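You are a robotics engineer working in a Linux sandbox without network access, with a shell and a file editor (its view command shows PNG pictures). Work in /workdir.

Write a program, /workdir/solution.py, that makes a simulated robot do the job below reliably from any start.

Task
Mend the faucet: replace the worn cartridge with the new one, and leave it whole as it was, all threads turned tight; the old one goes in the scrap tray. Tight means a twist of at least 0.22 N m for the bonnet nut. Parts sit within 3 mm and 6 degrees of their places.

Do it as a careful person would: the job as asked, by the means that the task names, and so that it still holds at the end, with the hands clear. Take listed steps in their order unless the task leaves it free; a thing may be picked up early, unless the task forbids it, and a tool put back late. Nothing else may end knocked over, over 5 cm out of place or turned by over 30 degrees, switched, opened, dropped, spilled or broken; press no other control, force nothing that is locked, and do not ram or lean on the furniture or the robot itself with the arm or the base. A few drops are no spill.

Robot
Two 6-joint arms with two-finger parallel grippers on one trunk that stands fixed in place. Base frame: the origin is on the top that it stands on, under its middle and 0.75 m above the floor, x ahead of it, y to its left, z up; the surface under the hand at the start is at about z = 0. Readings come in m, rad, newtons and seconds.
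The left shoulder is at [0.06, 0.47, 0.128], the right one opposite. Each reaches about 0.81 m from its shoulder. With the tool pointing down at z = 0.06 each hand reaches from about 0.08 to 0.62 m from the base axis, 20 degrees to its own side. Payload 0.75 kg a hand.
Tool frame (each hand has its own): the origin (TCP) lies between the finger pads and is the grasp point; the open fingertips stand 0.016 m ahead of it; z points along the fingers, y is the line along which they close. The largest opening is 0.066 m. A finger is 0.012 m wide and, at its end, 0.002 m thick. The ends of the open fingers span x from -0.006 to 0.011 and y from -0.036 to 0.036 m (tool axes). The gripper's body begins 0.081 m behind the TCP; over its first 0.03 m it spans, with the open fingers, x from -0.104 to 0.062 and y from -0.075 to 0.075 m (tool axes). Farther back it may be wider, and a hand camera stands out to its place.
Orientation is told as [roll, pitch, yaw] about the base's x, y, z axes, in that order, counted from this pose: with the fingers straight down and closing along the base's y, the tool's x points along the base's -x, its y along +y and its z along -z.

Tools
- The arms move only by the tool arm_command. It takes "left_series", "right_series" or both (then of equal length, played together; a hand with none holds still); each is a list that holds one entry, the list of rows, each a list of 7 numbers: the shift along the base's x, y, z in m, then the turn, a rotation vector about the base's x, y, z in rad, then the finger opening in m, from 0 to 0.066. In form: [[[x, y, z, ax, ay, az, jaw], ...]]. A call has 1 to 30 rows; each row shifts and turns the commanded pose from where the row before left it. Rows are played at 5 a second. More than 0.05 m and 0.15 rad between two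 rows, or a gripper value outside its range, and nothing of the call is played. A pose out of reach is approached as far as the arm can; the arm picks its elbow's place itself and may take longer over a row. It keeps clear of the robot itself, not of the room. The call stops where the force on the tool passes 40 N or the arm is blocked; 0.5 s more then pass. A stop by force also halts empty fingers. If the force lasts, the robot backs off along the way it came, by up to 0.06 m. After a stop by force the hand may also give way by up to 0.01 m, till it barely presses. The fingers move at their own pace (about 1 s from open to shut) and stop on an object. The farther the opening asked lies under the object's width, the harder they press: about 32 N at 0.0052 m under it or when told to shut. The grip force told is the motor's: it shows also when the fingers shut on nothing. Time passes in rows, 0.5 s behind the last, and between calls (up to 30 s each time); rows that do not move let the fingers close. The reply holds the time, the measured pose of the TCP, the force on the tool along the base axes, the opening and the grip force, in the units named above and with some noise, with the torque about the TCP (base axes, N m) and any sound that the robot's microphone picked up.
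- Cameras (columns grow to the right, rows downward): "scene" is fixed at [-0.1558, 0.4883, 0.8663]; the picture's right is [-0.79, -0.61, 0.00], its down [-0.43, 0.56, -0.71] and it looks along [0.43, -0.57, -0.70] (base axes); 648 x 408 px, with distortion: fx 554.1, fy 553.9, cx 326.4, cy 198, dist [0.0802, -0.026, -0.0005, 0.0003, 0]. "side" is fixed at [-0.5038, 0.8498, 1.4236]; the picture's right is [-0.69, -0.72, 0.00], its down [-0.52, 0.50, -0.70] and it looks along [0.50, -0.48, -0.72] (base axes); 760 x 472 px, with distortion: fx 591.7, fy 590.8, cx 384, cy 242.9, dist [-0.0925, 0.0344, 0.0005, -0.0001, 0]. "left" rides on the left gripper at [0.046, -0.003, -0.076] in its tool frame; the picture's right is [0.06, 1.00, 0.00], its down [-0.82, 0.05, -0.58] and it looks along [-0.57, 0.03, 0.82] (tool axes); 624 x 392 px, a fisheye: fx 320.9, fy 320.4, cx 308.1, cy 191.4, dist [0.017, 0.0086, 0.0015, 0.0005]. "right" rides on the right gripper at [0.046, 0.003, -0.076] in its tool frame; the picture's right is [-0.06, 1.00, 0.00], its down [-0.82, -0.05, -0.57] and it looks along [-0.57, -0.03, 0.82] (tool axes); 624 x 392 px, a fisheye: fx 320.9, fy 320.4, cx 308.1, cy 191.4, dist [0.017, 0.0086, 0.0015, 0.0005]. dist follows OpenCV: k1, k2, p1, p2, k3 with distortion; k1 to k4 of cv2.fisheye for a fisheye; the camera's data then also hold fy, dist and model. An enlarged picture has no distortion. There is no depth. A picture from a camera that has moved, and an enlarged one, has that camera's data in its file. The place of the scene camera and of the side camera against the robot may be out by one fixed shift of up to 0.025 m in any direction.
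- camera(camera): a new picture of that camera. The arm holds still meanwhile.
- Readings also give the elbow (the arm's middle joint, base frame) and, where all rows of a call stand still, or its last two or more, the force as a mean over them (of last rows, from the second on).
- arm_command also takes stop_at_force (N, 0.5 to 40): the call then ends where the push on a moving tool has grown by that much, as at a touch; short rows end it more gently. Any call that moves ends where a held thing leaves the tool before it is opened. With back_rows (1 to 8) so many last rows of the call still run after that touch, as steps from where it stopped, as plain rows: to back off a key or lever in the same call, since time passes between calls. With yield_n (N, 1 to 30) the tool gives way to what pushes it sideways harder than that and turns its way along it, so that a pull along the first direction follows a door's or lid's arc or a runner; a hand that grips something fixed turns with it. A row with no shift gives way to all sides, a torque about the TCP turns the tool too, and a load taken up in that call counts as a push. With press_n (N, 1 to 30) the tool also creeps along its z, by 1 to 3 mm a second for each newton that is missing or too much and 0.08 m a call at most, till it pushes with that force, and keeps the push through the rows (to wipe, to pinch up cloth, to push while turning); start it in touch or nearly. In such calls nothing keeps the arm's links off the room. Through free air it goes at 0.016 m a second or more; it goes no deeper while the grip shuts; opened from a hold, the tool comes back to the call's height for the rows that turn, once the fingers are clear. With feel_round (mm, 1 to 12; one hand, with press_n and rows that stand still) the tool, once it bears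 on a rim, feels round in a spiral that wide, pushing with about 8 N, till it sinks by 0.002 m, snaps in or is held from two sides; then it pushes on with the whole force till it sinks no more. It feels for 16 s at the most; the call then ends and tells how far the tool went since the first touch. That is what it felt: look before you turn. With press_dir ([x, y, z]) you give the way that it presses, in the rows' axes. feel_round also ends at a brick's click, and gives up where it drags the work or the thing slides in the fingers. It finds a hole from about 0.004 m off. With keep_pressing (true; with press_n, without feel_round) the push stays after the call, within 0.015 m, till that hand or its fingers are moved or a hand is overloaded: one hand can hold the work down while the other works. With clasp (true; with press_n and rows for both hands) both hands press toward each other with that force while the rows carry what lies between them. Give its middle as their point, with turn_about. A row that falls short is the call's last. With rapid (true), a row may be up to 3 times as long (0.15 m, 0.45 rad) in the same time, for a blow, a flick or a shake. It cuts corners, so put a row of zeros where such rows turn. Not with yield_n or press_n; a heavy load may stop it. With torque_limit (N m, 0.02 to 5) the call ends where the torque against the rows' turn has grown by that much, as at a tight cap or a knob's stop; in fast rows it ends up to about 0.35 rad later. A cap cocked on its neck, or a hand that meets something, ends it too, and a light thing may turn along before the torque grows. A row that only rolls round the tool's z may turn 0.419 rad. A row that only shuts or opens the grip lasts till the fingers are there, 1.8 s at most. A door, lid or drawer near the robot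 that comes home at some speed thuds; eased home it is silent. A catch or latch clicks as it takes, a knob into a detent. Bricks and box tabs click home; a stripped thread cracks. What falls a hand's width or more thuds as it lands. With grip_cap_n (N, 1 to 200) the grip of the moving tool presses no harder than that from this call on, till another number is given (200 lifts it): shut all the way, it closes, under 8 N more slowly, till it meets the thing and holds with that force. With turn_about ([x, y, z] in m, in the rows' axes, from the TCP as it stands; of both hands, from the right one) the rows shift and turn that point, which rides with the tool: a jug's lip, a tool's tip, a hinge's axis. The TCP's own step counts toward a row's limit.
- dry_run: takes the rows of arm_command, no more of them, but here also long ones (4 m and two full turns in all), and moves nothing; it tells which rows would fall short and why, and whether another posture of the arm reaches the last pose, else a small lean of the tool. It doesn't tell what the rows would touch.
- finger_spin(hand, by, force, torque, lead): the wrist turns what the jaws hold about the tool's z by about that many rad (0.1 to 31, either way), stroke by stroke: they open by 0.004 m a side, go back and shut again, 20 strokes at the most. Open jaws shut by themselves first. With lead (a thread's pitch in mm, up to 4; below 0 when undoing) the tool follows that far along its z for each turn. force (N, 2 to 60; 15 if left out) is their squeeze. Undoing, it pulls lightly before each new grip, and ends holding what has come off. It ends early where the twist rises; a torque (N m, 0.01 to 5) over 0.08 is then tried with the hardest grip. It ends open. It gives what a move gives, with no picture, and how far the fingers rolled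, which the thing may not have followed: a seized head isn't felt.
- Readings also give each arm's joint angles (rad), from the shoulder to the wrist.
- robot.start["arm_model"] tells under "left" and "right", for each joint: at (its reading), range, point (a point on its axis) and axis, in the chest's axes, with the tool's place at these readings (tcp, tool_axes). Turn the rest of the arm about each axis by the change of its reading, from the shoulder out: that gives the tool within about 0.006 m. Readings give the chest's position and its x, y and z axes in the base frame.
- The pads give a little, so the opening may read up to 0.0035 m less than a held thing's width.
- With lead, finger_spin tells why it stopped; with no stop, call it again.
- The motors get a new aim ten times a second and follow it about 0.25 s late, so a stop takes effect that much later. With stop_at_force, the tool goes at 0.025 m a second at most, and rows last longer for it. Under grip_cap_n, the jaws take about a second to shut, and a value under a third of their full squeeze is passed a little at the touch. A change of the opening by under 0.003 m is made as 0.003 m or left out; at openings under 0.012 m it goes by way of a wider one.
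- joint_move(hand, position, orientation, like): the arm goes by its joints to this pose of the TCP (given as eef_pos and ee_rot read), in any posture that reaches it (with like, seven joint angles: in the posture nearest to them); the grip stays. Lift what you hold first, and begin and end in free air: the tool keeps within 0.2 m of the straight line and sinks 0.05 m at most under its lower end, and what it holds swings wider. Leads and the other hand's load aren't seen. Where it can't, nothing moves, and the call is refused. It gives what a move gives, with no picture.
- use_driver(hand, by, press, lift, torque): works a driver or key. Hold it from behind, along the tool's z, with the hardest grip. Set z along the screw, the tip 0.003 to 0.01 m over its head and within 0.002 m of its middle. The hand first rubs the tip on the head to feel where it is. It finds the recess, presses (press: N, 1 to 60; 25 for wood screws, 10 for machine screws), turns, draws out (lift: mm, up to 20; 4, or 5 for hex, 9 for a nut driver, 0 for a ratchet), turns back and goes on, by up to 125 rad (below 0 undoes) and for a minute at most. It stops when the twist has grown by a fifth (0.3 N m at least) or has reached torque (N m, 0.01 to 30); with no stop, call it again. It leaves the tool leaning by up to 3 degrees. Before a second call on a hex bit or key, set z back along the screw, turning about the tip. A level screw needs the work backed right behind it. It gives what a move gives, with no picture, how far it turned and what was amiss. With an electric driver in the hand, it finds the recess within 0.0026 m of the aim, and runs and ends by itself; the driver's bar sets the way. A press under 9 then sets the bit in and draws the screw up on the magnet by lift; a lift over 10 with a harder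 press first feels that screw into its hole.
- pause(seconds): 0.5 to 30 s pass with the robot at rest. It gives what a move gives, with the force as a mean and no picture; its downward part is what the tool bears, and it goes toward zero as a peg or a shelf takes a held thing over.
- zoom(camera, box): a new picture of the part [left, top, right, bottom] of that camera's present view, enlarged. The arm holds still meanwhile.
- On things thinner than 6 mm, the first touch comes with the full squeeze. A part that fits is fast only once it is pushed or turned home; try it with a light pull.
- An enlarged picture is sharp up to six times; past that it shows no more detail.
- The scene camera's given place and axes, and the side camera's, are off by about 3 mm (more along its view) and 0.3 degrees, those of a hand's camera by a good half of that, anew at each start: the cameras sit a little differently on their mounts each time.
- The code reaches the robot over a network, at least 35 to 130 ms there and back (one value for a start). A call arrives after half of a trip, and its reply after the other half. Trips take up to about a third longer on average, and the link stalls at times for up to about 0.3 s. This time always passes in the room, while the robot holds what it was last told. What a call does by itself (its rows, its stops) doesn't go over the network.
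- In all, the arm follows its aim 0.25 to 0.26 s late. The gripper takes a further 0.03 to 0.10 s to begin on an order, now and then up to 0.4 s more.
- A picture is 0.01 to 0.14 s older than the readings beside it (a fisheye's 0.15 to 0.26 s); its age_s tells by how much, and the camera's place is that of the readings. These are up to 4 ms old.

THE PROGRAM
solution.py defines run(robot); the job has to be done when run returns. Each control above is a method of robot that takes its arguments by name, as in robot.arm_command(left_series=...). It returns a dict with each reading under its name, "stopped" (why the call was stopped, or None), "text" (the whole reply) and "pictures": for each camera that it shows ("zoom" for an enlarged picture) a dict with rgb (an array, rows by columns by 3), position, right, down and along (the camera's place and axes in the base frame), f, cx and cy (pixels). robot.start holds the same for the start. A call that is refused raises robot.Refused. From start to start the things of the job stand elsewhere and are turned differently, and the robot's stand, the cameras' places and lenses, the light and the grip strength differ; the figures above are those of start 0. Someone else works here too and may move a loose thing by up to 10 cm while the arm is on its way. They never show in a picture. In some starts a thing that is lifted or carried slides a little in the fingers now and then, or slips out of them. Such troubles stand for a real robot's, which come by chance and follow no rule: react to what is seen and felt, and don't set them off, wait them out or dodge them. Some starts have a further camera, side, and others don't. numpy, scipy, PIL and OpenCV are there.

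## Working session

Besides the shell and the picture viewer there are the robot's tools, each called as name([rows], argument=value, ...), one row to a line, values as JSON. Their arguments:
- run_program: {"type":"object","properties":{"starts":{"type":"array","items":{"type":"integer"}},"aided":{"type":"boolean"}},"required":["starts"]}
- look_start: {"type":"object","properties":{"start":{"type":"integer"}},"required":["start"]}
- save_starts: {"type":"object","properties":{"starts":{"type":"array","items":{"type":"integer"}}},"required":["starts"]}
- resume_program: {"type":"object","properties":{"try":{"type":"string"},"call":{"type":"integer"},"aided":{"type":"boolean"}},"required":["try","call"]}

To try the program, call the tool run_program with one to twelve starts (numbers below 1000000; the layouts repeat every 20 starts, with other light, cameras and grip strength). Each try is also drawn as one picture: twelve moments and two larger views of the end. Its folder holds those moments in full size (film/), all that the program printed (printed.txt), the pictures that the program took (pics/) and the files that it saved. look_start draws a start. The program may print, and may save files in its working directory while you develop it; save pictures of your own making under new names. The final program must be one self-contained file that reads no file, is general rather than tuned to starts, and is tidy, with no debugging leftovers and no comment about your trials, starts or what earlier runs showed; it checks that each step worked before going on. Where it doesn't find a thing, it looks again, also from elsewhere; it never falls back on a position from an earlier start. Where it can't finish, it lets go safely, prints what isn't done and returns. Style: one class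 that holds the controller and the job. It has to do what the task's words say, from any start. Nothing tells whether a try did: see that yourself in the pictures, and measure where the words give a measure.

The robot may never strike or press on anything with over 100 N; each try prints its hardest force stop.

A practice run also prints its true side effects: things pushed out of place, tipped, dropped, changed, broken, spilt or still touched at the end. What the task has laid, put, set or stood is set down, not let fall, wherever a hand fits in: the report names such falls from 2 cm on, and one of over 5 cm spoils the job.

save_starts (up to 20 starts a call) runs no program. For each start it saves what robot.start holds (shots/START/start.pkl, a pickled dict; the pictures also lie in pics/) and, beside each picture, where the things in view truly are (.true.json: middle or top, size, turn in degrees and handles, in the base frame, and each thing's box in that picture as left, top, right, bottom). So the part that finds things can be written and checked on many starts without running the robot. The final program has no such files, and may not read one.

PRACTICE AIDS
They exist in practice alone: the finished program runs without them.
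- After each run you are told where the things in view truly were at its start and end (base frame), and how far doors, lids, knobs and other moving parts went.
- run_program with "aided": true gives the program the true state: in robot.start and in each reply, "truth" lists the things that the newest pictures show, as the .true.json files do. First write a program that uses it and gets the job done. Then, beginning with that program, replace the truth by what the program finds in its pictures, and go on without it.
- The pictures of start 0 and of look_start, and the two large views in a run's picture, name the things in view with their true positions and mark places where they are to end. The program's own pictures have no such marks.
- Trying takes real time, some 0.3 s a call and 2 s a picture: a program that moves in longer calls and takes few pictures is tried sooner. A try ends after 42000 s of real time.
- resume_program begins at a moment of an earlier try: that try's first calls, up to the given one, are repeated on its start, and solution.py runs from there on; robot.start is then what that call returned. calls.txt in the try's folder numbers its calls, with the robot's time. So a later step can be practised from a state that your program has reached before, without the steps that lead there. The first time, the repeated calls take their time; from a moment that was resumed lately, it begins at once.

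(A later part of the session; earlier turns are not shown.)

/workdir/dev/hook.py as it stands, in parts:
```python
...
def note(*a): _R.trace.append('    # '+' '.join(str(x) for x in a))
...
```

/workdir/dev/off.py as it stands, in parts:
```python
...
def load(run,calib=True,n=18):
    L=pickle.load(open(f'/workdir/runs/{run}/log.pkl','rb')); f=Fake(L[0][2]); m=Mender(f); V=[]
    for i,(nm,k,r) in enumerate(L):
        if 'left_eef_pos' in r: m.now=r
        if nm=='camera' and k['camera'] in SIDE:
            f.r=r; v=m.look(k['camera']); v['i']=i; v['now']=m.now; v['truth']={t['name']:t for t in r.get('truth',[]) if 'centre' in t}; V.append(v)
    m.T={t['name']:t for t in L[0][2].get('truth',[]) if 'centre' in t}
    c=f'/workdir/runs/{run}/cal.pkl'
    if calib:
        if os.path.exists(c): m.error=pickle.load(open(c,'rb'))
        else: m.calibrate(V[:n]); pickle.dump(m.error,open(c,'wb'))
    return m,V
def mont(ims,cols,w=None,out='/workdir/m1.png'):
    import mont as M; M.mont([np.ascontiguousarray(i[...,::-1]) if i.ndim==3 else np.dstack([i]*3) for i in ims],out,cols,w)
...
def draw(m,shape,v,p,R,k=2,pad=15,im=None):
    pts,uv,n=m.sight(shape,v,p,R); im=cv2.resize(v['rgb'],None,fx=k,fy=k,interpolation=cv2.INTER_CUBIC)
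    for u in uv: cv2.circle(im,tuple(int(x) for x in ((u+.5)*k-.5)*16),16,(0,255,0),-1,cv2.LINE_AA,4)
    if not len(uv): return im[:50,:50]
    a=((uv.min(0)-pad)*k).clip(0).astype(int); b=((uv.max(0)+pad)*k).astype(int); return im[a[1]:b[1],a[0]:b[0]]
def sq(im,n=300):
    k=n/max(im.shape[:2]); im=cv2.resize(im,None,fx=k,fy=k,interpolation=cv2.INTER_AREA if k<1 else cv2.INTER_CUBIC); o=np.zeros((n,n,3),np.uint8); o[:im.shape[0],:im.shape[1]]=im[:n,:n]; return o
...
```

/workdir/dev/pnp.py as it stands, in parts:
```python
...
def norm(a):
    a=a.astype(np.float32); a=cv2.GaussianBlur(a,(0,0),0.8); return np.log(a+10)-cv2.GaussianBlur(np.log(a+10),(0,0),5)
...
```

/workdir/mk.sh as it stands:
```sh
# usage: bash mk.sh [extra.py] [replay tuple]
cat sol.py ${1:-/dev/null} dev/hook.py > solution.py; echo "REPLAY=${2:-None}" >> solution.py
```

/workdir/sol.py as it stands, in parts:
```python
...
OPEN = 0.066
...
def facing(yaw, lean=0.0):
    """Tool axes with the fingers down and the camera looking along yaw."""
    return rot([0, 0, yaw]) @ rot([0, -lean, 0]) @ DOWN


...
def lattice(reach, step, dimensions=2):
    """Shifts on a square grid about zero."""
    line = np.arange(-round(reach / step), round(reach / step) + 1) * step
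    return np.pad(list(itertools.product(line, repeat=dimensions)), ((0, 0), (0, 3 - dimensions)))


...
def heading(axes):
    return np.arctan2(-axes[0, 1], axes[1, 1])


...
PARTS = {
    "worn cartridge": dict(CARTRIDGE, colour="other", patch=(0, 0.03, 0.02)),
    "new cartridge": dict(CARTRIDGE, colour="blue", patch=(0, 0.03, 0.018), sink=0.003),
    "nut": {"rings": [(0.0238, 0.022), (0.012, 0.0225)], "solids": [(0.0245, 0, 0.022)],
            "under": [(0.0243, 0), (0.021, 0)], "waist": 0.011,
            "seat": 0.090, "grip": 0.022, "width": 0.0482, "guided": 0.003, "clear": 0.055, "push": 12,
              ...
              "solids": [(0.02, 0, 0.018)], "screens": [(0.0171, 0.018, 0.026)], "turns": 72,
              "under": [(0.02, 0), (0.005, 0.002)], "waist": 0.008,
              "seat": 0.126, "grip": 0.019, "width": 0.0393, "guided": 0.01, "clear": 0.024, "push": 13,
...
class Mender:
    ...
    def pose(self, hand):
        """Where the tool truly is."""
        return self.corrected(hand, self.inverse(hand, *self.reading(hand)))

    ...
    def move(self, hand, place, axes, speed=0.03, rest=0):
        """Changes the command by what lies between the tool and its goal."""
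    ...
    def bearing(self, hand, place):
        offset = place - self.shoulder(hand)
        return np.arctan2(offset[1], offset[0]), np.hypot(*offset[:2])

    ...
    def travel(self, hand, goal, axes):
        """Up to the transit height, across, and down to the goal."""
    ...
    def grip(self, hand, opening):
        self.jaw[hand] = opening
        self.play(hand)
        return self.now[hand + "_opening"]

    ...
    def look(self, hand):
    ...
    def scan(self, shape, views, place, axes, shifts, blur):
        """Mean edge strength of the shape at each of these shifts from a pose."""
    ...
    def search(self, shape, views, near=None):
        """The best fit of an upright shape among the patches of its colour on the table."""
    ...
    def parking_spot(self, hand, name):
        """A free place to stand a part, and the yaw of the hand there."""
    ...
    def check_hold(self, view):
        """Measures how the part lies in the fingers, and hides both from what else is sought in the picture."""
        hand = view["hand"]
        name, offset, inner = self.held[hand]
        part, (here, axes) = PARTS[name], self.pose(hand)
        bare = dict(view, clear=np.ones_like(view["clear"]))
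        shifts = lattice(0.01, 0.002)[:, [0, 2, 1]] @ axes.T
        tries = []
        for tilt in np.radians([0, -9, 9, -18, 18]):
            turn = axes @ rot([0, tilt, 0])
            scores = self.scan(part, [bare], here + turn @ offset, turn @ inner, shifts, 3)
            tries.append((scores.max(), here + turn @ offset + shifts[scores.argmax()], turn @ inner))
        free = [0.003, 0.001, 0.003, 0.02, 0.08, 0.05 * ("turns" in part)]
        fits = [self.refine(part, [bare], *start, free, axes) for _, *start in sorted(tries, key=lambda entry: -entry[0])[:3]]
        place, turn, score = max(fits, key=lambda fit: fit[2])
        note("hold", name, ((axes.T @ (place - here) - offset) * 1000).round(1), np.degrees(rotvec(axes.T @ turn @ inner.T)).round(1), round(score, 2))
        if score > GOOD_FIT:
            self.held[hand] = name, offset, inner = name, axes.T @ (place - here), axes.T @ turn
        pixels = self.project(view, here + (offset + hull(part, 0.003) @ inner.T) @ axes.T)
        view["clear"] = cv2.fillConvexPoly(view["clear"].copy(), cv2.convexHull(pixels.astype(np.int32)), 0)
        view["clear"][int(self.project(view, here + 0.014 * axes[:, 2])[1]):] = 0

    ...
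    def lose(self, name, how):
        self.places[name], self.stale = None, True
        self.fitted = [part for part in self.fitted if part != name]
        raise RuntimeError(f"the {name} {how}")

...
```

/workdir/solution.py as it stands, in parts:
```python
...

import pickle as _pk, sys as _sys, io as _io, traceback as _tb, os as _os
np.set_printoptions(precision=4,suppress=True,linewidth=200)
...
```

View /workdir/m1.png

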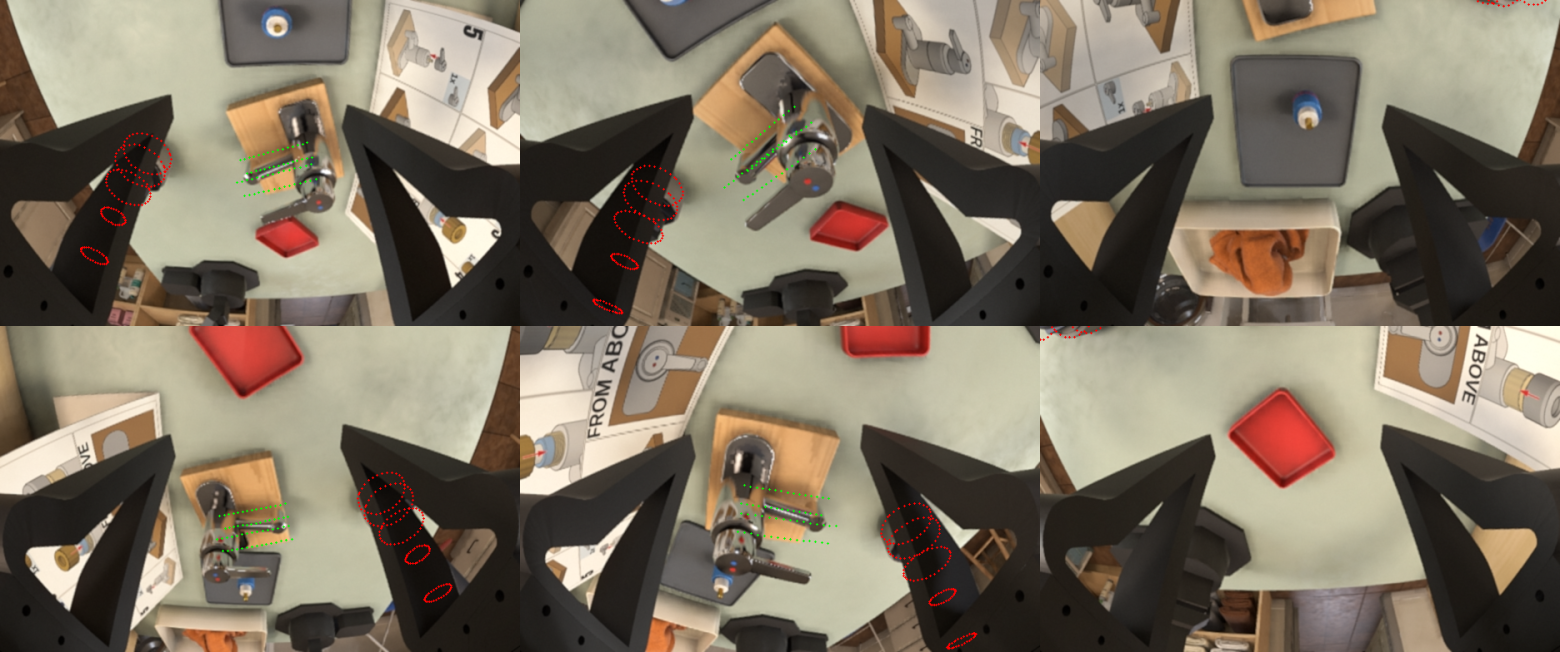

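```bash
cd /workdir && cat > dev/d5.py <<'E'

DROPS=('lever',)
class Dev(Mender):
    def put_away(s,h):
        name=s.held[h][0]
        if name in s.done or name not in DROPS:
            super().put_away(h)
            if name==DROPS[-1]: raise KeyError('end')
            return
        s.done.add(name); p,R=s.pose(h)
        if name=='lever': s.move(h,p+[*s.rng.normal(0,.008,2),s.rng.uniform(0.01,.03)],R)
        else:
            q=s.parking_spot(h,name); b=s.bearing(h,q)[0]; s.travel(h,np.r_[q[:2],.2],facing(b))
            s.move(h,np.r_[q[:2],.15],facing(b,s.rng.uniform(.3,1.2)))
        del s.held[h]; s.grip(h,PARTS[name]['width']+.004); s.grip(h,OPEN); note('DROP',name); s.lose(name,'dropped')
    def work(s):
        s.done=set(); s.rng=np.random.default_rng(int(abs(s.now['right_eef_pos'][0]*1e4+s.now['left_joint angles'][3]*1e6)))
        super().work()
E
sed -i 's/s.Refused=getattr(robot,.Refused.,Exception)/s.Refused=robot.Refused/' dev/hook.py; sed -i 's/n=18/n=22/; s/V\[:18\]/V[:22]/g' dev/off.py; bash mk.sh dev/d5.py
```

```text
(no output)
```

run_program(starts=[6,7,13], aided=true)

```text
start 6: the program ran to its end; ended at 262 s after 167 calls; force stops 0; side effects: none; picture: runs/023_start6/film.png
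truly, at the start (base frame, m): spare faucet middle [0.296, -0.104, 0.05], turned -114.0 degrees; new cartridge middle [0.348, 0.1, 0.042], turned 136.0 degrees; trim dome middle [0.323, -0.116, 0.105], turned -114.0 degrees; mixer lever middle [0.299, -0.105, 0.144], turned -114.0 degrees; scrap tray top [0.371, -0.347, 0.004], turned -85.0 degrees; orange t-shirt middle [0.436, 0.403, 0.036], its own corners (two of the hem, then the upper outer ends) [[0.44, 0.324, 0.005], [0.432, 0.396, 0.005], [0.534, 0.452, 0.005], [0.359, 0.348, 0.005]], the middle of its top edge [0.459, 0.487, 0.009], 21% lying open; washing tub middle [0.445, 0.4, 0.035], turned -90.0 degrees; scrap tray middle [0.371, -0.347, 0.013], turned -85.0 degrees; faucet leaflet middle [0.579, -0.104, 0.133], turned -85.0 degrees; parts tray middle [0.345, 0.153, 0.005], turned -89.0 degrees
truly, at the end (base frame, m): spare faucet middle [0.296, -0.104, 0.05], turned -114.0 degrees; new cartridge middle [0.348, 0.1, 0.042], turned 136.0 degrees; trim dome middle [0.323, -0.116, 0.105], turned -114.0 degrees; mixer lever middle [0.225, -0.263, 0.018], turned -89.0 degrees; worn cartridge middle [0.323, -0.116, 0.104], turned -114.0 degrees; scrap tray top [0.371, -0.347, 0.004], turned -85.0 degrees; scrap tray middle [0.371, -0.347, 0.013], turned -85.0 degrees; orange t-shirt middle [0.436, 0.403, 0.036], its own corners (two of the hem, then the upper outer ends) [[0.44, 0.324, 0.005], [0.432, 0.396, 0.005], [0.534, 0.452, 0.005], [0.359, 0.348, 0.005]], the middle of its top edge [0.459, 0.487, 0.009], 21% lying open; washing tub middle [0.445, 0.4, 0.035], turned -90.0 degrees; faucet leaflet middle [0.579, -0.104, 0.133], turned -85.0 degrees; parts tray middle [0.345, 0.153, 0.005],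 turned -89.0 degrees
Trying again: the lever dropped.
168 KeyError: 'end'

start 7: the program ran to its end; ended at 356 s after 229 calls; force stops 0; side effects: none; picture: runs/023_start7/film.png
truly, at the start (base frame, m): spare faucet middle [0.179, -0.044, 0.05], turned -91.0 degrees; new cartridge middle [0.236, 0.129, 0.042], turned 146.0 degrees; trim dome middle [0.208, -0.045, 0.105], turned -91.0 degrees; mixer lever middle [0.182, -0.044, 0.144], turned -91.0 degrees; scrap tray top [0.238, -0.299, 0.004], turned -101.0 degrees; faucet leaflet middle [0.464, -0.013, 0.133], turned -92.0 degrees; parts tray middle [0.26, 0.195, 0.005], turned -90.0 degrees; scrap tray middle [0.238, -0.299, 0.013], turned -101.0 degrees
truly, at the end (base frame, m): spare faucet middle [0.18, -0.046, 0.05], turned -92.0 degrees; new cartridge middle [0.236, 0.129, 0.042], turned 146.0 degrees; trim dome middle [0.209, -0.047, 0.105], turned -92.0 degrees; mixer lever middle [0.087, -0.202, 0.018], turned -91.0 degrees; worn cartridge middle [0.209, -0.047, 0.104], turned -92.0 degrees; scrap tray top [0.242, -0.302, 0.004], turned -103.0 degrees; scrap tray middle [0.242, -0.302, 0.013], turned -103.0 degrees; parts tray middle [0.26, 0.195, 0.005], turned -90.0 degrees; orange t-shirt middle [0.336, 0.453, 0.036], its own corners (two of the hem, then the upper outer ends) [[0.34, 0.374, 0.005], [0.332, 0.446, 0.005], [0.434, 0.502, 0.005], [0.259, 0.398, 0.005]], the middle of its top edge [0.359, 0.537, 0.009], 21% lying open; washing tub middle [0.345, 0.45, 0.035], turned -90.0 degrees; faucet leaflet middle [0.464, -0.013, 0.133], turned -92.0 degrees
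Trying again: the lever dropped.
230 KeyError: 'end'

start 13: the program ran to its end; ended at 310 s after 195 calls; force stops 0; side effects: none; picture: runs/023_start13/film.png
truly, at the start (base frame, m): spare faucet middle [0.258, 0.019, 0.05], turned -76.0 degrees; new cartridge middle [0.249, 0.211, 0.042], turned 27.0 degrees; trim dome middle [0.287, 0.027, 0.105], turned -76.0 degrees; mixer lever middle [0.261, 0.02, 0.144], turned -76.0 degrees; scrap tray top [0.25, -0.245, 0.004], turned -55.0 degrees; faucet leaflet middle [0.481, 0.028, 0.133], turned -93.0 degrees; scrap tray middle [0.25, -0.245, 0.013], turned -55.0 degrees; parts tray middle [0.264, 0.251, 0.005], turned -92.0 degrees
truly, at the end (base frame, m): spare faucet middle [0.26, 0.023, 0.05], turned -73.0 degrees; new cartridge middle [0.249, 0.211, 0.042], turned 27.0 degrees; trim dome middle [0.288, 0.032, 0.105], turned -73.0 degrees; mixer lever middle [0.094, 0.134, 0.018], turned -97.0 degrees; worn cartridge middle [0.289, 0.032, 0.104], turned -73.0 degrees; scrap tray top [0.25, -0.246, 0.004], turned -55.0 degrees; parts tray middle [0.264, 0.251, 0.005], turned -92.0 degrees; scrap tray middle [0.25, -0.246, 0.013], turned -55.0 degrees; faucet leaflet middle [0.481, 0.028, 0.133], turned -93.0 degrees; orange t-shirt middle [0.336, 0.503, 0.036], its own corners (two of the hem, then the upper outer ends) [[0.34, 0.424, 0.005], [0.332, 0.496, 0.005], [0.434, 0.552, 0.005], [0.259, 0.448, 0.005]], the middle of its top edge [0.359, 0.587, 0.009], 21% lying open; washing tub middle [0.345, 0.5, 0.035], turned -90.0 degrees
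truly, parts that move: brown carton left bottom flap turns from 90 (shut) to 0 (open) degrees: 0 at the start, 0 to 0 on the way, 0 at the end; brown carton left wall turns from 90 (shut) to 0 (open) degrees: 2 at the start, 2 to 2 on the way, 2 at the end; brown carton front bottom flap turns from 90 (shut) to 0 (open) degrees: 0 at the start, 0 to 0 on the way, 0 at the end
Trying again: the lever dropped.
196 KeyError: 'end'
```

```bash
cd /workdir; for r in 6 7 13; do echo == $r; sed -n '/DROP/,$p' runs/023_start$r/out.txt | grep -E '#|swing|cam' | grep -v 'stock\|File\|Trace' | awk '/cam/{c++; if(c<=22) next} {print}' | sed -E 's/\|(faucet|new|dome|worn)[^|]*//g' | cut -c1-170; done
```

```text
== 6
    # DROP lever
    # TROUBLE the lever dropped
    # spot [ 0.4   -0.148  0.   ] [ 0.4048 -0.1407  0.027 ] 101.0 0.13
    # spot [ 0.332 -0.124  0.   ] [ 0.3155 -0.1453  0.0245] 94.0 0.17
    # spot [0.092 0.616 0.   ] [0.0589 0.628  0.0073] 54.0 0.12
    # spot [ 0.332  -0.124   0.0235] [ 0.3241 -0.156   0.0479] 100.0 0.17
    # spot [ 0.3217 -0.1188  0.128 ] [ 0.3288 -0.1262  0.1662] 148.0 0.24
    # spot [ 0.3217 -0.1188  0.138 ] [ 0.3272 -0.1221  0.1415] 1.0 0.47
    # spot [ 0.3217 -0.1188  0.152 ] [ 0.2808 -0.0789  0.1658] 93.0 0.25
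    # grip right (0, 0) 0.0 0.0 1
127 cam right |lever [306, -109, 160] -114 0
    # along [-0.3  0.2  0.7] [-0.3  0.7 -0.5] 0.49 [ 0.3276 -0.122   0.1408]
    # seize [ 0.3 -0.6 -0.3] 0.0392
145 cam right |lever [307, -108, 222] -114 0
    # hold lever [ 0.3  0.1 -0.4] [-0.3  0.4  0.3] 0.44
    # park lever 14
148 cam right |lever [224, -264, 62] -89 1
    # hold lever [ 0.2 -0.2  0.2] [ 0.   0.4 -0.3] 0.44
    # set [ 248.3 -264.1   -1.3]
167 cam right |lever [225, -263, 18] -89 0
    # lever [ 247.9 -264.5   -0.8] -0.5 0.41
== 7
    # DROP lever
    # TROUBLE the lever dropped
    # spot [ 0.24 -0.26  0.  ] [ 0.2147 -0.2384  0.051 ] 177.0 0.49
    # spot [ 0.244 -0.04   0.   ] [ 0.2327 -0.0248  0.0134] 91.0 0.13
    # spot [ 0.196 -0.132  0.   ] [ 0.1872 -0.1058  0.0152] 55.0 0.1
    # spot [ 0.244  -0.04    0.0235] [ 0.2228 -0.0357  0.0577] 98.0 0.12
    # spot [ 0.196  -0.132   0.0235] [ 0.186  -0.0896  0.0384] 55.0 0.1
    # spot [ 0.2188 -0.043   0.128 ] [ 0.1959 -0.0768  0.1453] 89.0 0.18
    # spot [ 0.2188 -0.043   0.138 ] [ 0.1894 -0.079   0.1512] 80.0 0.18
    # spot [ 0.2188 -0.043   0.152 ] [ 0.1947 -0.043   0.1674] 91.0 0.17
    # grip right (6, 1) 8.9 0.0 3
129 cam right |nut [209, -47, 102] -92 0 |lever [227, -260, 35] -129 180 
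    # along [-1.2 -0.4  1. ] [ 0.2 -0.5 -0.1] 0.51 [ 0.2151 -0.2396  0.05  ]
    # seize [ 0.2  0.5 -0.3] 0.0376
146 cam right |nut [209, -47, 102] -92 0 |lever [230, -259, 182] -130 180 
    # hold lever [ 3.9  0.3 -9.2] [-0.2  6.6  0.2] 0.3
149 r move<swing<hand_over p=[ 259.  -157.9  276.1] z=[-0.9 -0.1] yaw=0.3 F=[-1.8, -3.7, -6.5] Tz=-0.01 o=0.0376 
151 r move<swing<hand_over p=[277.1   0.9 286.5] z=[-0.9 40.6] yaw=179.0 F=[-1.4, -3.4, -5.7] Tz=-0.09 o=0.0376 
153 l move<swing<hand_over p=[286.3  78.1 363.2] z=[ -1.  -40.7] yaw=85.8 F=[-1.9, 2.7, -4.1] Tz=0.0 o=0.066 
155 cam left |lever [245, 2, 274] 111 133 
    # along [-3.6  2.7  7.4] [-0.1  0.7 -1.2] 0.12 [ 0.2792 -0.0069  0.2835]
    # seize [-1.7  0.3  0.7] 0.0404
173 r move<swing<hand_over p=[ 260.7 -300.8  279.6] z=[-0.4 -0.1] yaw=-0.6 F=[5.0, 3.7, 3.2] Tz=0.01 o=0.0656 
175 l move<swing<hand_over p=[261.3 158.9 280.2] z=[ 0.1 -0.2] yaw=-0.3 F=[4.6, -8.6, 2.7] Tz=0.01 o=0.0394 
176 cam left |lever [265, 184, 262] 95 89 
    # hold lever [0.4 1.3 0.2] [-0.3 -1.5 -0.6] 0.25
179 l move<swing<hand_over p=[261.3 159.3 278.3] z=[-0.4  0.1] yaw=0.7 F=[1.0, -0.9, 1.0] Tz=0.02 o=0.0394 
181 l move<swing<hand_over p=[281.3   4.7 298.2] z=[  1.  -40.2] yaw=-90.0 F=[-4.2, 6.4, -6.5] Tz=0.08 o=0.0394 
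183 r move<swing<hand_over p=[283.  -74.8 370.6] z=[ 0.5 40.2] yaw=1.1 F=[-0.4, 0.3, -0.3] Tz=0.04 o=0.0656 
185 cam right |lever [300, -15, 293] 68 44 
    # along [-0.3  2.3  5.3] [0.6 0.5 3.3] 0.51 [0.2833 0.0099 0.2832]
    # seize [ 0.7  1.3 -0.2] 0.0376
204 l move<swing<hand_over p=[260.5 300.6 280.4] z=[0.1 0.1] yaw=0.8 F=[4.9, -3.9, 2.7] Tz=0.03 o=0.066 
206 r move<swing<hand_over p=[ 261.5 -160.5  280.8] z=[0.1 0.2] yaw=-0.5 F=[1.7, 2.2, 0.6] Tz=0.01 o=0.0376 
207 cam right |lever [280, -174, 282] 74 1 
    # hold lever [-2.   1.  -1.8] [ 0.1  0.3 -0.1] 0.46
    # park lever 14
211 cam right |lever [88, -205, 65] -90 1 
    # hold lever [ 2.2 -0.9  0. ] [-0.3  0.6 -0.4] 0.51
    # set [ 121.3 -199.2   -0.3]
229 cam right |lever [87, -202, 18] -91 0 
    # lever [ 121.1 -198.8   -0.4] -0.9 0.44
== 13
    # DROP lever
    # TROUBLE the lever dropped
    # spot [ 0.268 -0.104  0.   ] [ 0.263  -0.099   0.0273] 175.0 0.46
    # spot [ 0.284 -0.008  0.   ] [ 0.2985 -0.0013  0.0279] 75.0 0.17
    # spot [0.28  0.112 0.   ] [0.2824 0.0922 0.0196] 85.0 0.23
    # spot [ 0.284  -0.008   0.0235] [ 0.3011 -0.0141  0.0462] 85.0 0.16
    # spot [0.28   0.112  0.0235] [0.2732 0.0755 0.0293] 91.0 0.27
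    # spot [0.2891 0.0287 0.128 ] [0.3091 0.0579 0.1635] 132.0 0.19
    # spot [0.2891 0.0287 0.138 ] [0.2877 0.0664 0.1704] 121.0 0.22
    # spot [0.2891 0.0287 0.152 ] [ 0.2978 -0.0034  0.1845] 133.0 0.17
    # grip right (6, 17) 3.5 0.0 5
123 cam right |lever [236, -96, 14] 86 175 
    # along [-0.7 -0.3  1.1] [0.4 0.6 1. ] 0.45 [ 0.2628 -0.0997  0.0262]
    # seize [ 1.   0.7 -0.1] 0.0392
140 cam right |nut [289, 32, 102] -73 0 |lever [243, -99, 181] 94 175 
    # hold lever [-3.4 -0.4  3.2] [-0.1 -5.3 -2.2] 0.29
143 r move<swing<hand_over p=[ 261.3 -162.9  277.8] z=[-0.3 -0.7] yaw=0.2 F=[0.2, 2.2, -4.5] Tz=0.01 o=0.038 
145 r move<swing<hand_over p=[280.7 -13.1 285. ] z=[-1.7 57.3] yaw=-89.9 F=[7.2, 5.3, -2.3] Tz=0.19 o=0.038 
147 l move<swing<hand_over p=[290.4 111.1 276. ] z=[ -2.2 -57.2] yaw=-95.0 F=[1.8, -2.0, 2.7] Tz=0.21 o=0.066 
149 cam left |nut [289, 32, 102] -73 0 |lever [261, 7, 268] -178 89 
    # along [ 2.3 -2.8  8.9] [-2.8  1.2  4. ] 0.45 [ 0.2794 -0.0164  0.2834]
    # seize [0.1 1.5 0.7] 0.0388
168 r move<swing<hand_over p=[ 260.6 -301.3  280.7] z=[-0.1 -0.3] yaw=-0.1 F=[0.9, 0.0, -3.8] Tz=0.01 o=0.0656 
170 l move<swing<hand_over p=[260.3 159.7 279.8] z=[-0.3  0.3] yaw=0.1 F=[-4.0, 5.4, -0.4] Tz=-0.02 o=0.0388 
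171 cam left |nut [289, 32, 102] -73 0 |lever [235, 167, 281] -94 2 
    # hold lever [-1.8  0.3 -0.3] [-0.4 -0.5 -0.3] 0.33
    # park lever 13
174 cam left |nut [289, 32, 102] -73 0 |lever [92, 133, 65] -95 2 
    # hold lever [0.  0.3 0.3] [-0.1 -0.2 -0.4] 0.3
    # set [120.  126.5  -1.8]
195 cam left |nut [289, 32, 102] -73 0 |lever [94, 134, 18] -97 0 
    # lever [120.7 126.1  -0.2] -6.9 0.5
```

View /workdir/runs/023_start7/film.png

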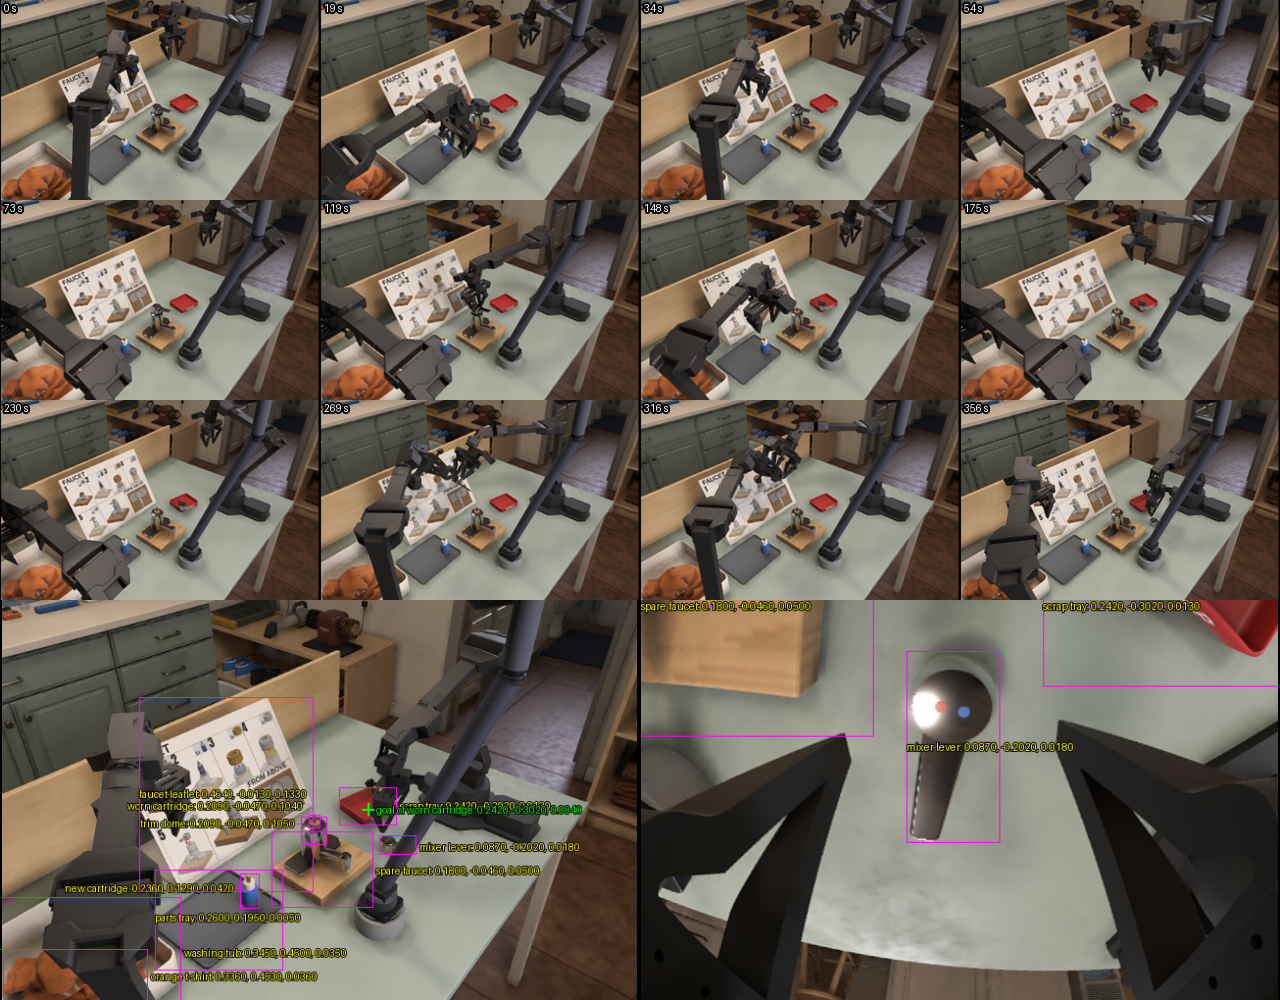

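```bash
cd /workdir && cat > dev/replay.py <<'E'
"""offline replay of a run with the current sol.py + dev class; calls back after each look"""
import sys,pickle,os; sys.path.insert(0,'/workdir')
import numpy as np
def replay(run,on_look=None,upto=10**9,src=None,quiet=True):
    code=open(src or f'/workdir/runs/{run}/solution.py').read().split('import pickle as _pk')[0]
    G={'note':(lambda *a:0) if quiet else print}; exec(code,G)
    L=pickle.load(open(f'/workdir/runs/{run}/log.pkl','rb'))
    class End(BaseException): pass
    class R:
        start=L[0][2]; Refused=type('Refused',(Exception,),{}); i=0
        def __getattr__(s,n):
            def f(**k):
                s.i+=1
                if s.i>=len(L) or s.i>upto: raise End()
                assert L[s.i][0]==n,(s.i,n,L[s.i][0]); return L[s.i][2]
            return f
    r=R(); m=G.get('Dev',G['Mender'])(r); m.G=G; look=m.look; m.log=L
    def lk(h):
        before=dict(m.held); v=look(h); v['i']=r.i; v['truth']={t['name']:t for t in L[r.i][2].get('truth',[]) if 'centre' in t}
        if on_look: on_look(m,v,before)
        return v
    m.look=lk
    try: m.work()
    except (End,KeyError): pass
    return m
E
cat > dev/t20.py <<'E'
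from off import *
from replay import replay
ims=[]; D=[]
def cb(m,v,before):
    if v['i']<140 or not before: return
    (h,(n,o,I)),=before.items(); p,R=m.pose(h); b=dict(v,clear=np.ones_like(v['clear']))
    ims.append(sq(draw(m,PARTS[n],b,p+R@o,R@I,3,40),330))
    if h==v['hand']: n,o,I=m.held[h]; ims.append(sq(draw(m,PARTS[n],b,p+R@o,R@I,3,40),330))
for r in sys.argv[1:]: replay(r,cb)
mont(ims,5,330)
E
cd dev; time python3 t20.py 023_start7 023_start13
```

```text
Trying again: the lever dropped.
Trying again: the lever dropped.
real	2m28.969s
user	2m32.923s
sys	0m1.725s
```

View /workdir/m1.png

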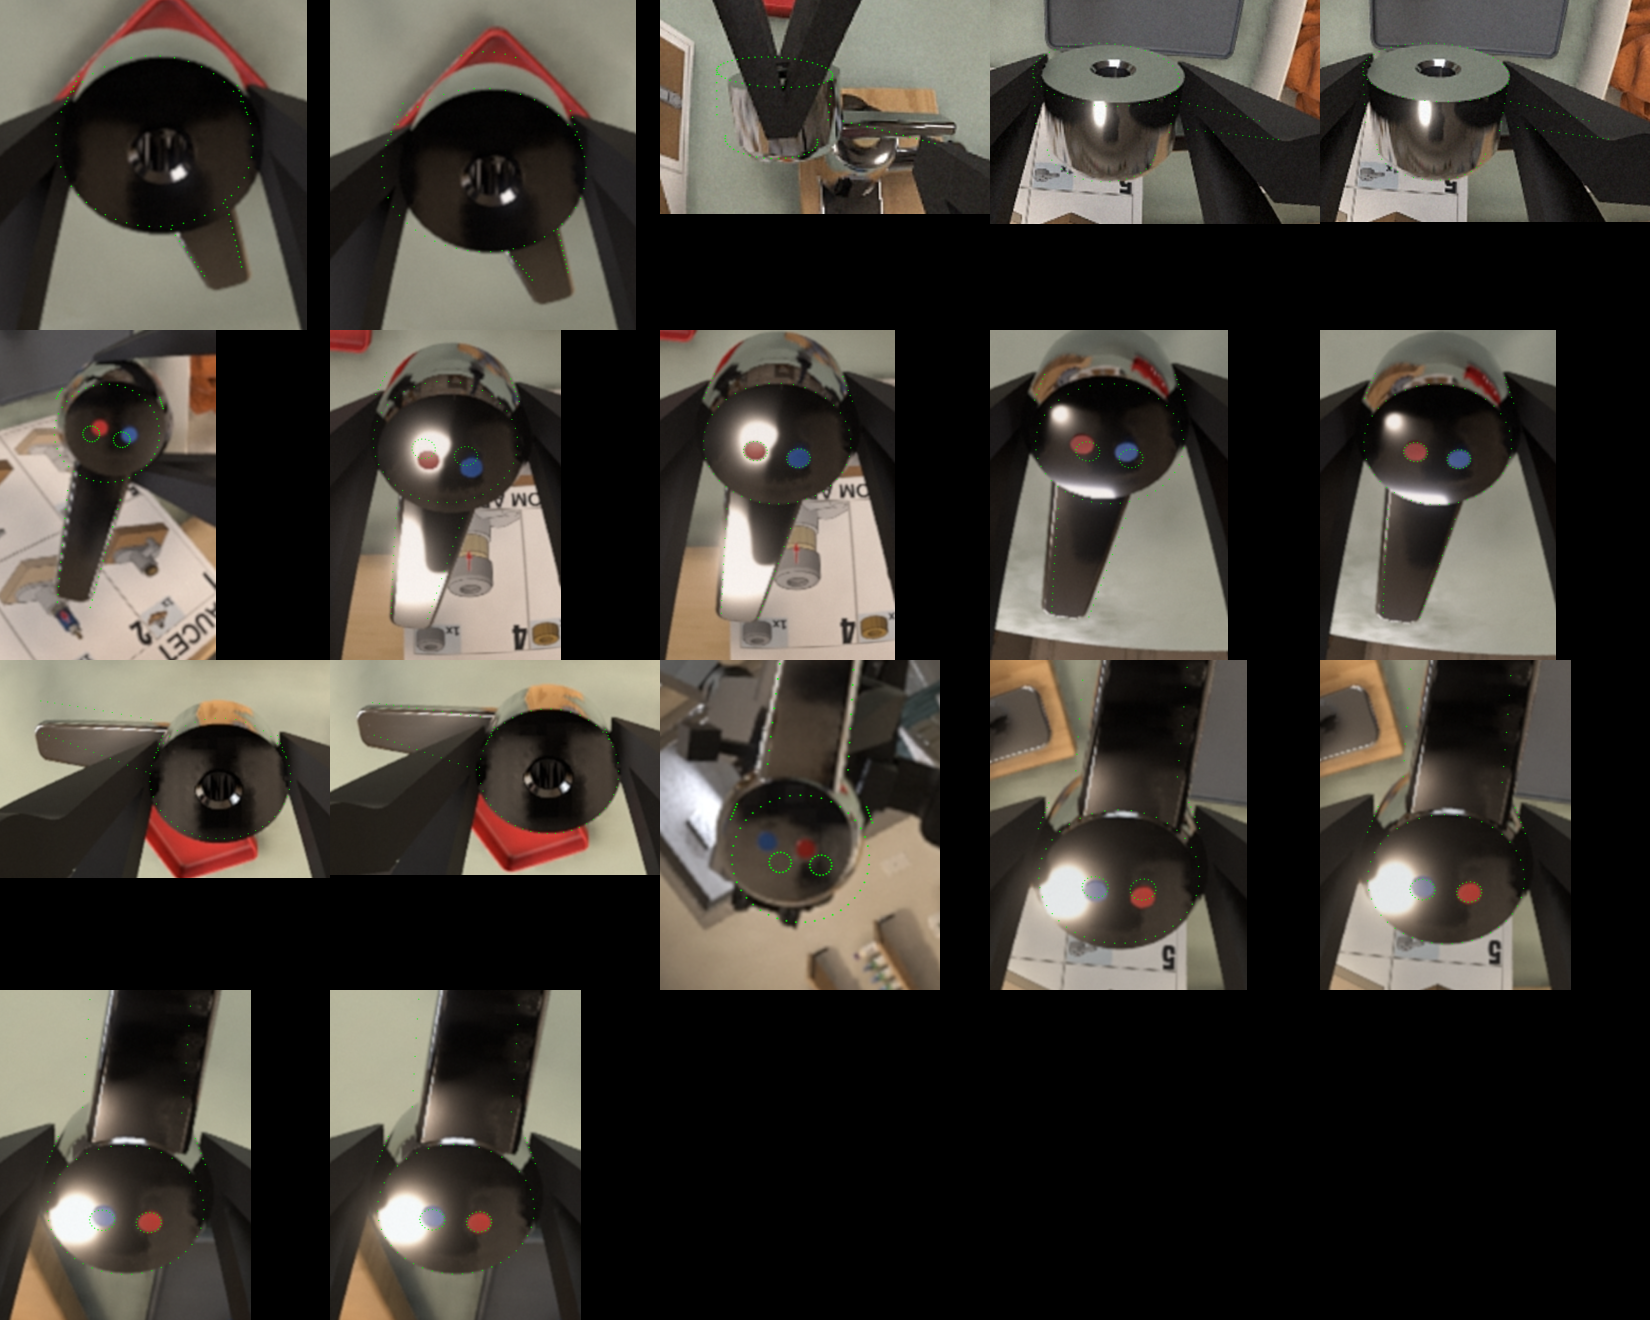

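```bash
cd /workdir && python3 - <<'E'
s=open('sol.py').read()
def rep(a,b,n=1):
    global s
    assert s.count(a)==n,(a,s.count(a)); s=s.replace(a,b)
rep('(0.005, 0.002)]','(0.0056, 0)]')
rep('''        shifts = lattice(0.01, 0.002)[:, [0, 2, 1]] @ axes.T
''','''        shifts = np.concatenate([lattice(0.01, 0.002)[:, [0, 2, 1]] + [0, y, 0] for y in (-0.001, 0, 0.001)]) @ axes.T
''')
rep('''            scores = self.scan(part, [bare], here + turn @ offset, turn @ inner, shifts, 3)
''','''            scores = self.scan(part, [bare], here + turn @ offset, turn @ inner, shifts, 3) - 4 * np.linalg.norm(shifts, axis=1)
''')
rep('''        place, turn, score = max(fits, key=lambda fit: fit[2])
        note("hold"''','''        place, turn, score = max(fits, key=lambda fit: fit[2] - 6 * np.linalg.norm(fit[0] - here - axes @ offset))
        note("hold"''')
open('sol.py','w').write(s)
E
cat > dev/d6.py <<'E'

class Dev(Mender):
    def drop(s,h):
        name=s.held[h][0]; s.done.add(name); u=s.rng.random(); p,R=s.pose(h)
        q=s.parking_spot(h,name); f=s.places['faucet'][0]
        if u<.3: q=q+(f-q)*s.rng.uniform(.3,.9); s.travel(h,np.r_[q[:2],.2],R)
        else:
            b=s.bearing(h,q)[0]; s.travel(h,np.r_[q[:2],.2],facing(b)); l=s.rng.uniform(.5,1.5)
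            s.move(h,np.r_[q[:2],.16],facing(b,l))
        del s.held[h]; s.grip(h,PARTS[name]['width']+.004); s.grip(h,OPEN); note('DROP',name,round(u,2))
        s.move(h,np.r_[s.pose(h)[0][:2],.21],facing(heading(s.pose(h)[1]))); s.lose(name,'dropped')
    def put_away(s,h):
        name=s.held[h][0]
        if name in s.done or name in('lever','new cartridge'): return super().put_away(h)
        s.drop(h)
    def put_on(s,h):
        if s.held[h][0]=='new cartridge':
            if 'new cartridge' not in s.done: s.drop(h)
        super().put_on(h)
    def fit(s,name):
        if name=='nut': raise KeyError('end')
        super().fit(name)
    def work(s):
        s.done=set(); s.rng=np.random.default_rng(int(abs(s.now['right_eef_pos'][0]*1e4+s.now['left_joint angles'][3]*1e6)))
        super().work()
E
cat > dev/rec.sh <<'E'
# summary of recoveries in a run
for r in "$@"; do echo == $r; grep -E '#|cam' /workdir/runs/$r/out.txt | python3 -c "
import sys,re
L=[l.rstrip() for l in sys.stdin]; on=False; name=''; last=''; spots=[]
for l in L:
    if 'TROUBLE' in l:
        on=True; m=re.search(r'the (lever|dome|nut|worn|new)',l); name=m.group(1) if m else name
    if ' cam ' in l:
        t=[x for x in l.split('|') if x.startswith(name+' ')]
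        if t: last=l.split()[0]+' '+t[0]
        continue
    if '# spot' in l: spots.append((float(l.split()[-1]),l.split('] ',1)[1])); continue
    if spots: spots.sort(reverse=True); print('  best',spots[0][1],'next',[s[0] for s in spots[1:3]],'TRUE',last); spots=[]
    if on and not re.search('# (stock|park|faucet|miss|scrap)',l) or 'Error' in l or 'DROP' in l: print(l[4:150], last if re.search('along|hold',l) else '')
    if '# set' in l: on=False
"; done
E
bash mk.sh dev/d6.py
```

```text
(no output)
```

run_program(starts=[0,3,9,16], aided=true)

```text
start 0: the program ran to its end; ended at 922 s after 657 calls; force stops 0; side effects: worn cartridge was dropped, not set down; picture: runs/024_start0/film.png
truly, at the start (base frame, m): spare faucet middle [0.339, -0.077, 0.05], turned -90.0 degrees; new cartridge middle [0.307, 0.145, 0.042], turned 156.0 degrees; trim dome middle [0.368, -0.077, 0.105], turned -90.0 degrees; mixer lever middle [0.342, -0.077, 0.144], turned -90.0 degrees; scrap tray top [0.368, -0.296, 0.004], turned -90.0 degrees; orange t-shirt middle [0.436, 0.453, 0.036], its own corners (two of the hem, then the upper outer ends) [[0.44, 0.374, 0.005], [0.432, 0.446, 0.005], [0.534, 0.502, 0.005], [0.359, 0.398, 0.005]], the middle of its top edge [0.459, 0.537, 0.009], 21% lying open; washing tub middle [0.445, 0.45, 0.035], turned -90.0 degrees; scrap tray middle [0.368, -0.296, 0.013], turned -90.0 degrees; faucet leaflet middle [0.566, -0.048, 0.133], turned -87.0 degrees; parts tray middle [0.351, 0.206, 0.005], turned -94.0 degrees
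truly, at the end (base frame, m): spare faucet middle [0.383, -0.01, 0.05], turned -91.0 degrees; new cartridge middle [0.307, 0.145, 0.042], turned 156.0 degrees; trim dome middle [0.208, 0.021, 0.017], turned 161.0 degrees; bonnet nut middle [0.207, -0.172, 0.012], turned -60.0 degrees; mixer lever middle [0.175, -0.075, 0.018], turned -89.0 degrees; worn cartridge middle [0.242, -0.271, 0.017], turned -44.0 degrees; scrap tray top [0.37, -0.298, 0.004], turned -90.0 degrees; faucet leaflet middle [0.566, -0.048, 0.133], turned -87.0 degrees; scrap tray middle [0.37, -0.298, 0.013], turned -90.0 degrees; parts tray middle [0.351, 0.206, 0.005], turned -94.0 degrees
Trying again: the dome dropped.
Trying again: the nut dropped.
Trying again: the worn cartridge dropped.
Trying again: the worn cartridge could not be gripped.
Trying again: row 1 steps farther than a row can; nothing moved.
Trying again: row 1 steps farther than a row can; nothing moved.
Trying again: row 1 steps farther than a row can; nothing moved.
Trying again: row 1 steps farther than a row can; nothing moved.
Trying again: row 1 steps farther than a row can; nothing moved.
653 RuntimeError: gave up

start 3: the program ran to its end; ended at 1658 s after 1246 calls; force stops 0; side effects: trim dome is still touched; picture: runs/024_start3/film.png
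truly, at the start (base frame, m): spare faucet middle [0.201, 0.035, 0.05], turned -49.0 degrees; new cartridge middle [0.293, 0.276, 0.042], turned -157.0 degrees; trim dome middle [0.223, 0.054, 0.105], turned -49.0 degrees; mixer lever middle [0.203, 0.037, 0.144], turned -49.0 degrees; scrap tray top [0.324, -0.178, 0.004], turned -79.0 degrees; parts tray middle [0.269, 0.289, 0.005], turned -79.0 degrees; scrap tray middle [0.324, -0.178, 0.013], turned -79.0 degrees; faucet leaflet middle [0.533, 0.071, 0.133], turned -91.0 degrees; orange t-shirt middle [0.386, 0.553, 0.036], its own corners (two of the hem, then the upper outer ends) [[0.39, 0.474, 0.005], [0.382, 0.546, 0.005], [0.484, 0.602, 0.005], [0.309, 0.498, 0.005]], the middle of its top edge [0.409, 0.637, 0.009], 21% lying open; washing tub middle [0.395, 0.55, 0.035], turned -90.0 degrees
truly, at the end (base frame, m): spare faucet middle [0.201, 0.038, 0.05], turned -48.0 degrees; new cartridge middle [0.293, 0.276, 0.042], turned -157.0 degrees; trim dome middle [0.272, 0.16, 0.266], turned 91.0 degrees; bonnet nut middle [0.223, 0.057, 0.102], turned -48.0 degrees; mixer lever middle [0.099, 0.182, 0.018], turned -90.0 degrees; worn cartridge middle [0.223, 0.057, 0.104], turned -48.0 degrees; scrap tray top [0.324, -0.178, 0.004], turned -79.0 degrees; parts tray middle [0.269, 0.289, 0.005], turned -79.0 degrees; scrap tray middle [0.324, -0.178, 0.013], turned -79.0 degrees; faucet leaflet middle [0.533, 0.071, 0.133], turned -91.0 degrees
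Trying again: the dome dropped.
Trying again: the dome could not be righted.
Trying again: the dome could not be righted.
Trying again: the dome could not be righted.
Trying again: the dome could not be righted.
Trying again: the dome could not be righted.
Trying again: the dome could not be righted.
1247 RuntimeError: gave up

start 9: the program ran to its end; ended at 1762 s after 1134 calls; force stops 0; side effects: worn cartridge on the floor; worn cartridge was dropped, not set down; picture: runs/024_start9/film.png
truly, at the start (base frame, m): spare faucet middle [0.345, -0.103, 0.05], turned -116.0 degrees; new cartridge middle [0.381, 0.093, 0.042], turned 47.0 degrees; trim dome middle [0.372, -0.116, 0.105], turned -116.0 degrees; mixer lever middle [0.348, -0.104, 0.144], turned -116.0 degrees; scrap tray top [0.329, -0.339, 0.004], turned -96.0 degrees; orange t-shirt middle [0.436, 0.403, 0.036], its own corners (two of the hem, then the upper outer ends) [[0.44, 0.324, 0.005], [0.432, 0.396, 0.005], [0.534, 0.452, 0.005], [0.359, 0.348, 0.005]], the middle of its top edge [0.459, 0.487, 0.009], 21% lying open; washing tub middle [0.445, 0.4, 0.035], turned -90.0 degrees; scrap tray middle [0.329, -0.339, 0.013], turned -96.0 degrees; faucet leaflet middle [0.579, -0.084, 0.133], turned -89.0 degrees; parts tray middle [0.362, 0.152, 0.005], turned -89.0 degrees
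truly, at the end (base frame, m): spare faucet middle [0.342, -0.106, 0.05], turned -118.0 degrees; new cartridge middle [0.381, 0.093, 0.042], turned 47.0 degrees; trim dome middle [0.185, -0.126, 0.017], turned -167.0 degrees; bonnet nut middle [0.24, -0.231, 0.012], turned -177.0 degrees; mixer lever middle [0.198, -0.038, 0.018], turned -90.0 degrees; scrap tray top [0.329, -0.339, 0.004], turned -96.0 degrees; faucet leaflet middle [0.579, -0.084, 0.133], turned -89.0 degrees; scrap tray middle [0.329, -0.339, 0.013], turned -96.0 degrees; parts tray middle [0.362, 0.152, 0.005], turned -89.0 degrees; orange t-shirt middle [0.436, 0.403, 0.036], its own corners (two of the hem, then the upper outer ends) [[0.44, 0.324, 0.005], [0.432, 0.396, 0.005], [0.534, 0.452, 0.005], [0.359, 0.348, 0.005]], the middle of its top edge [0.459, 0.487, 0.009], 21% lying open; washing tub middle [0.445, 0.4, 0.035], turned -90.0 degrees
Trying again: the dome dropped.
Trying again: the nut dropped.
Trying again: the worn cartridge dropped.
Trying again: the worn cartridge could not be gripped.
Trying again: the worn cartridge slipped out of the fingers.
Trying again: the worn cartridge could not be gripped.
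Trying again: the worn cartridge could not be gripped.
Trying again: the worn cartridge could not be gripped.
Trying again: the worn cartridge could not be gripped.
1135 RuntimeError: gave up

start 16: the program ran to its end; ended at 1730 s after 1141 calls; force stops 0; side effects: worn cartridge was dropped, not set down; picture: runs/024_start16/film.png
truly, at the start (base frame, m): spare faucet middle [0.206, -0.004, 0.05], turned -137.0 degrees; new cartridge middle [0.284, 0.21, 0.042], turned 99.0 degrees; trim dome middle [0.226, -0.025, 0.105], turned -137.0 degrees; mixer lever middle [0.208, -0.006, 0.144], turned -137.0 degrees; scrap tray top [0.266, -0.256, 0.004], turned -93.0 degrees; faucet leaflet middle [0.483, 0.04, 0.133], turned -85.0 degrees; scrap tray middle [0.266, -0.256, 0.013], turned -93.0 degrees; parts tray middle [0.244, 0.25, 0.005], turned -96.0 degrees
truly, at the end (base frame, m): spare faucet middle [0.206, -0.004, 0.05], turned -137.0 degrees; new cartridge middle [0.284, 0.21, 0.042], turned 99.0 degrees; trim dome middle [0.15, -0.236, 0.017], turned 99.0 degrees; bonnet nut middle [0.029, -0.222, 0.012], turned 173.0 degrees; mixer lever middle [0.09, -0.146, 0.018], turned -90.0 degrees; worn cartridge middle [0.383, -0.278, 0.017], turned 121.0 degrees; scrap tray top [0.266, -0.256, 0.004], turned -93.0 degrees; faucet leaflet middle [0.483, 0.04, 0.133], turned -85.0 degrees; scrap tray middle [0.266, -0.256, 0.013], turned -93.0 degrees; parts tray middle [0.244, 0.25, 0.005], turned -96.0 degrees
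Trying again: the dome dropped.
Trying again: the nut dropped.
Trying again: the worn cartridge dropped.
Trying again: the worn cartridge could not be gripped.
Trying again: the worn cartridge could not be gripped.
Trying again: the worn cartridge could not be gripped.
Trying again: the worn cartridge could not be gripped.
Trying again: the worn cartridge could not be gripped.
Trying again: the worn cartridge could not be gripped.
1142 RuntimeError: gave up
```

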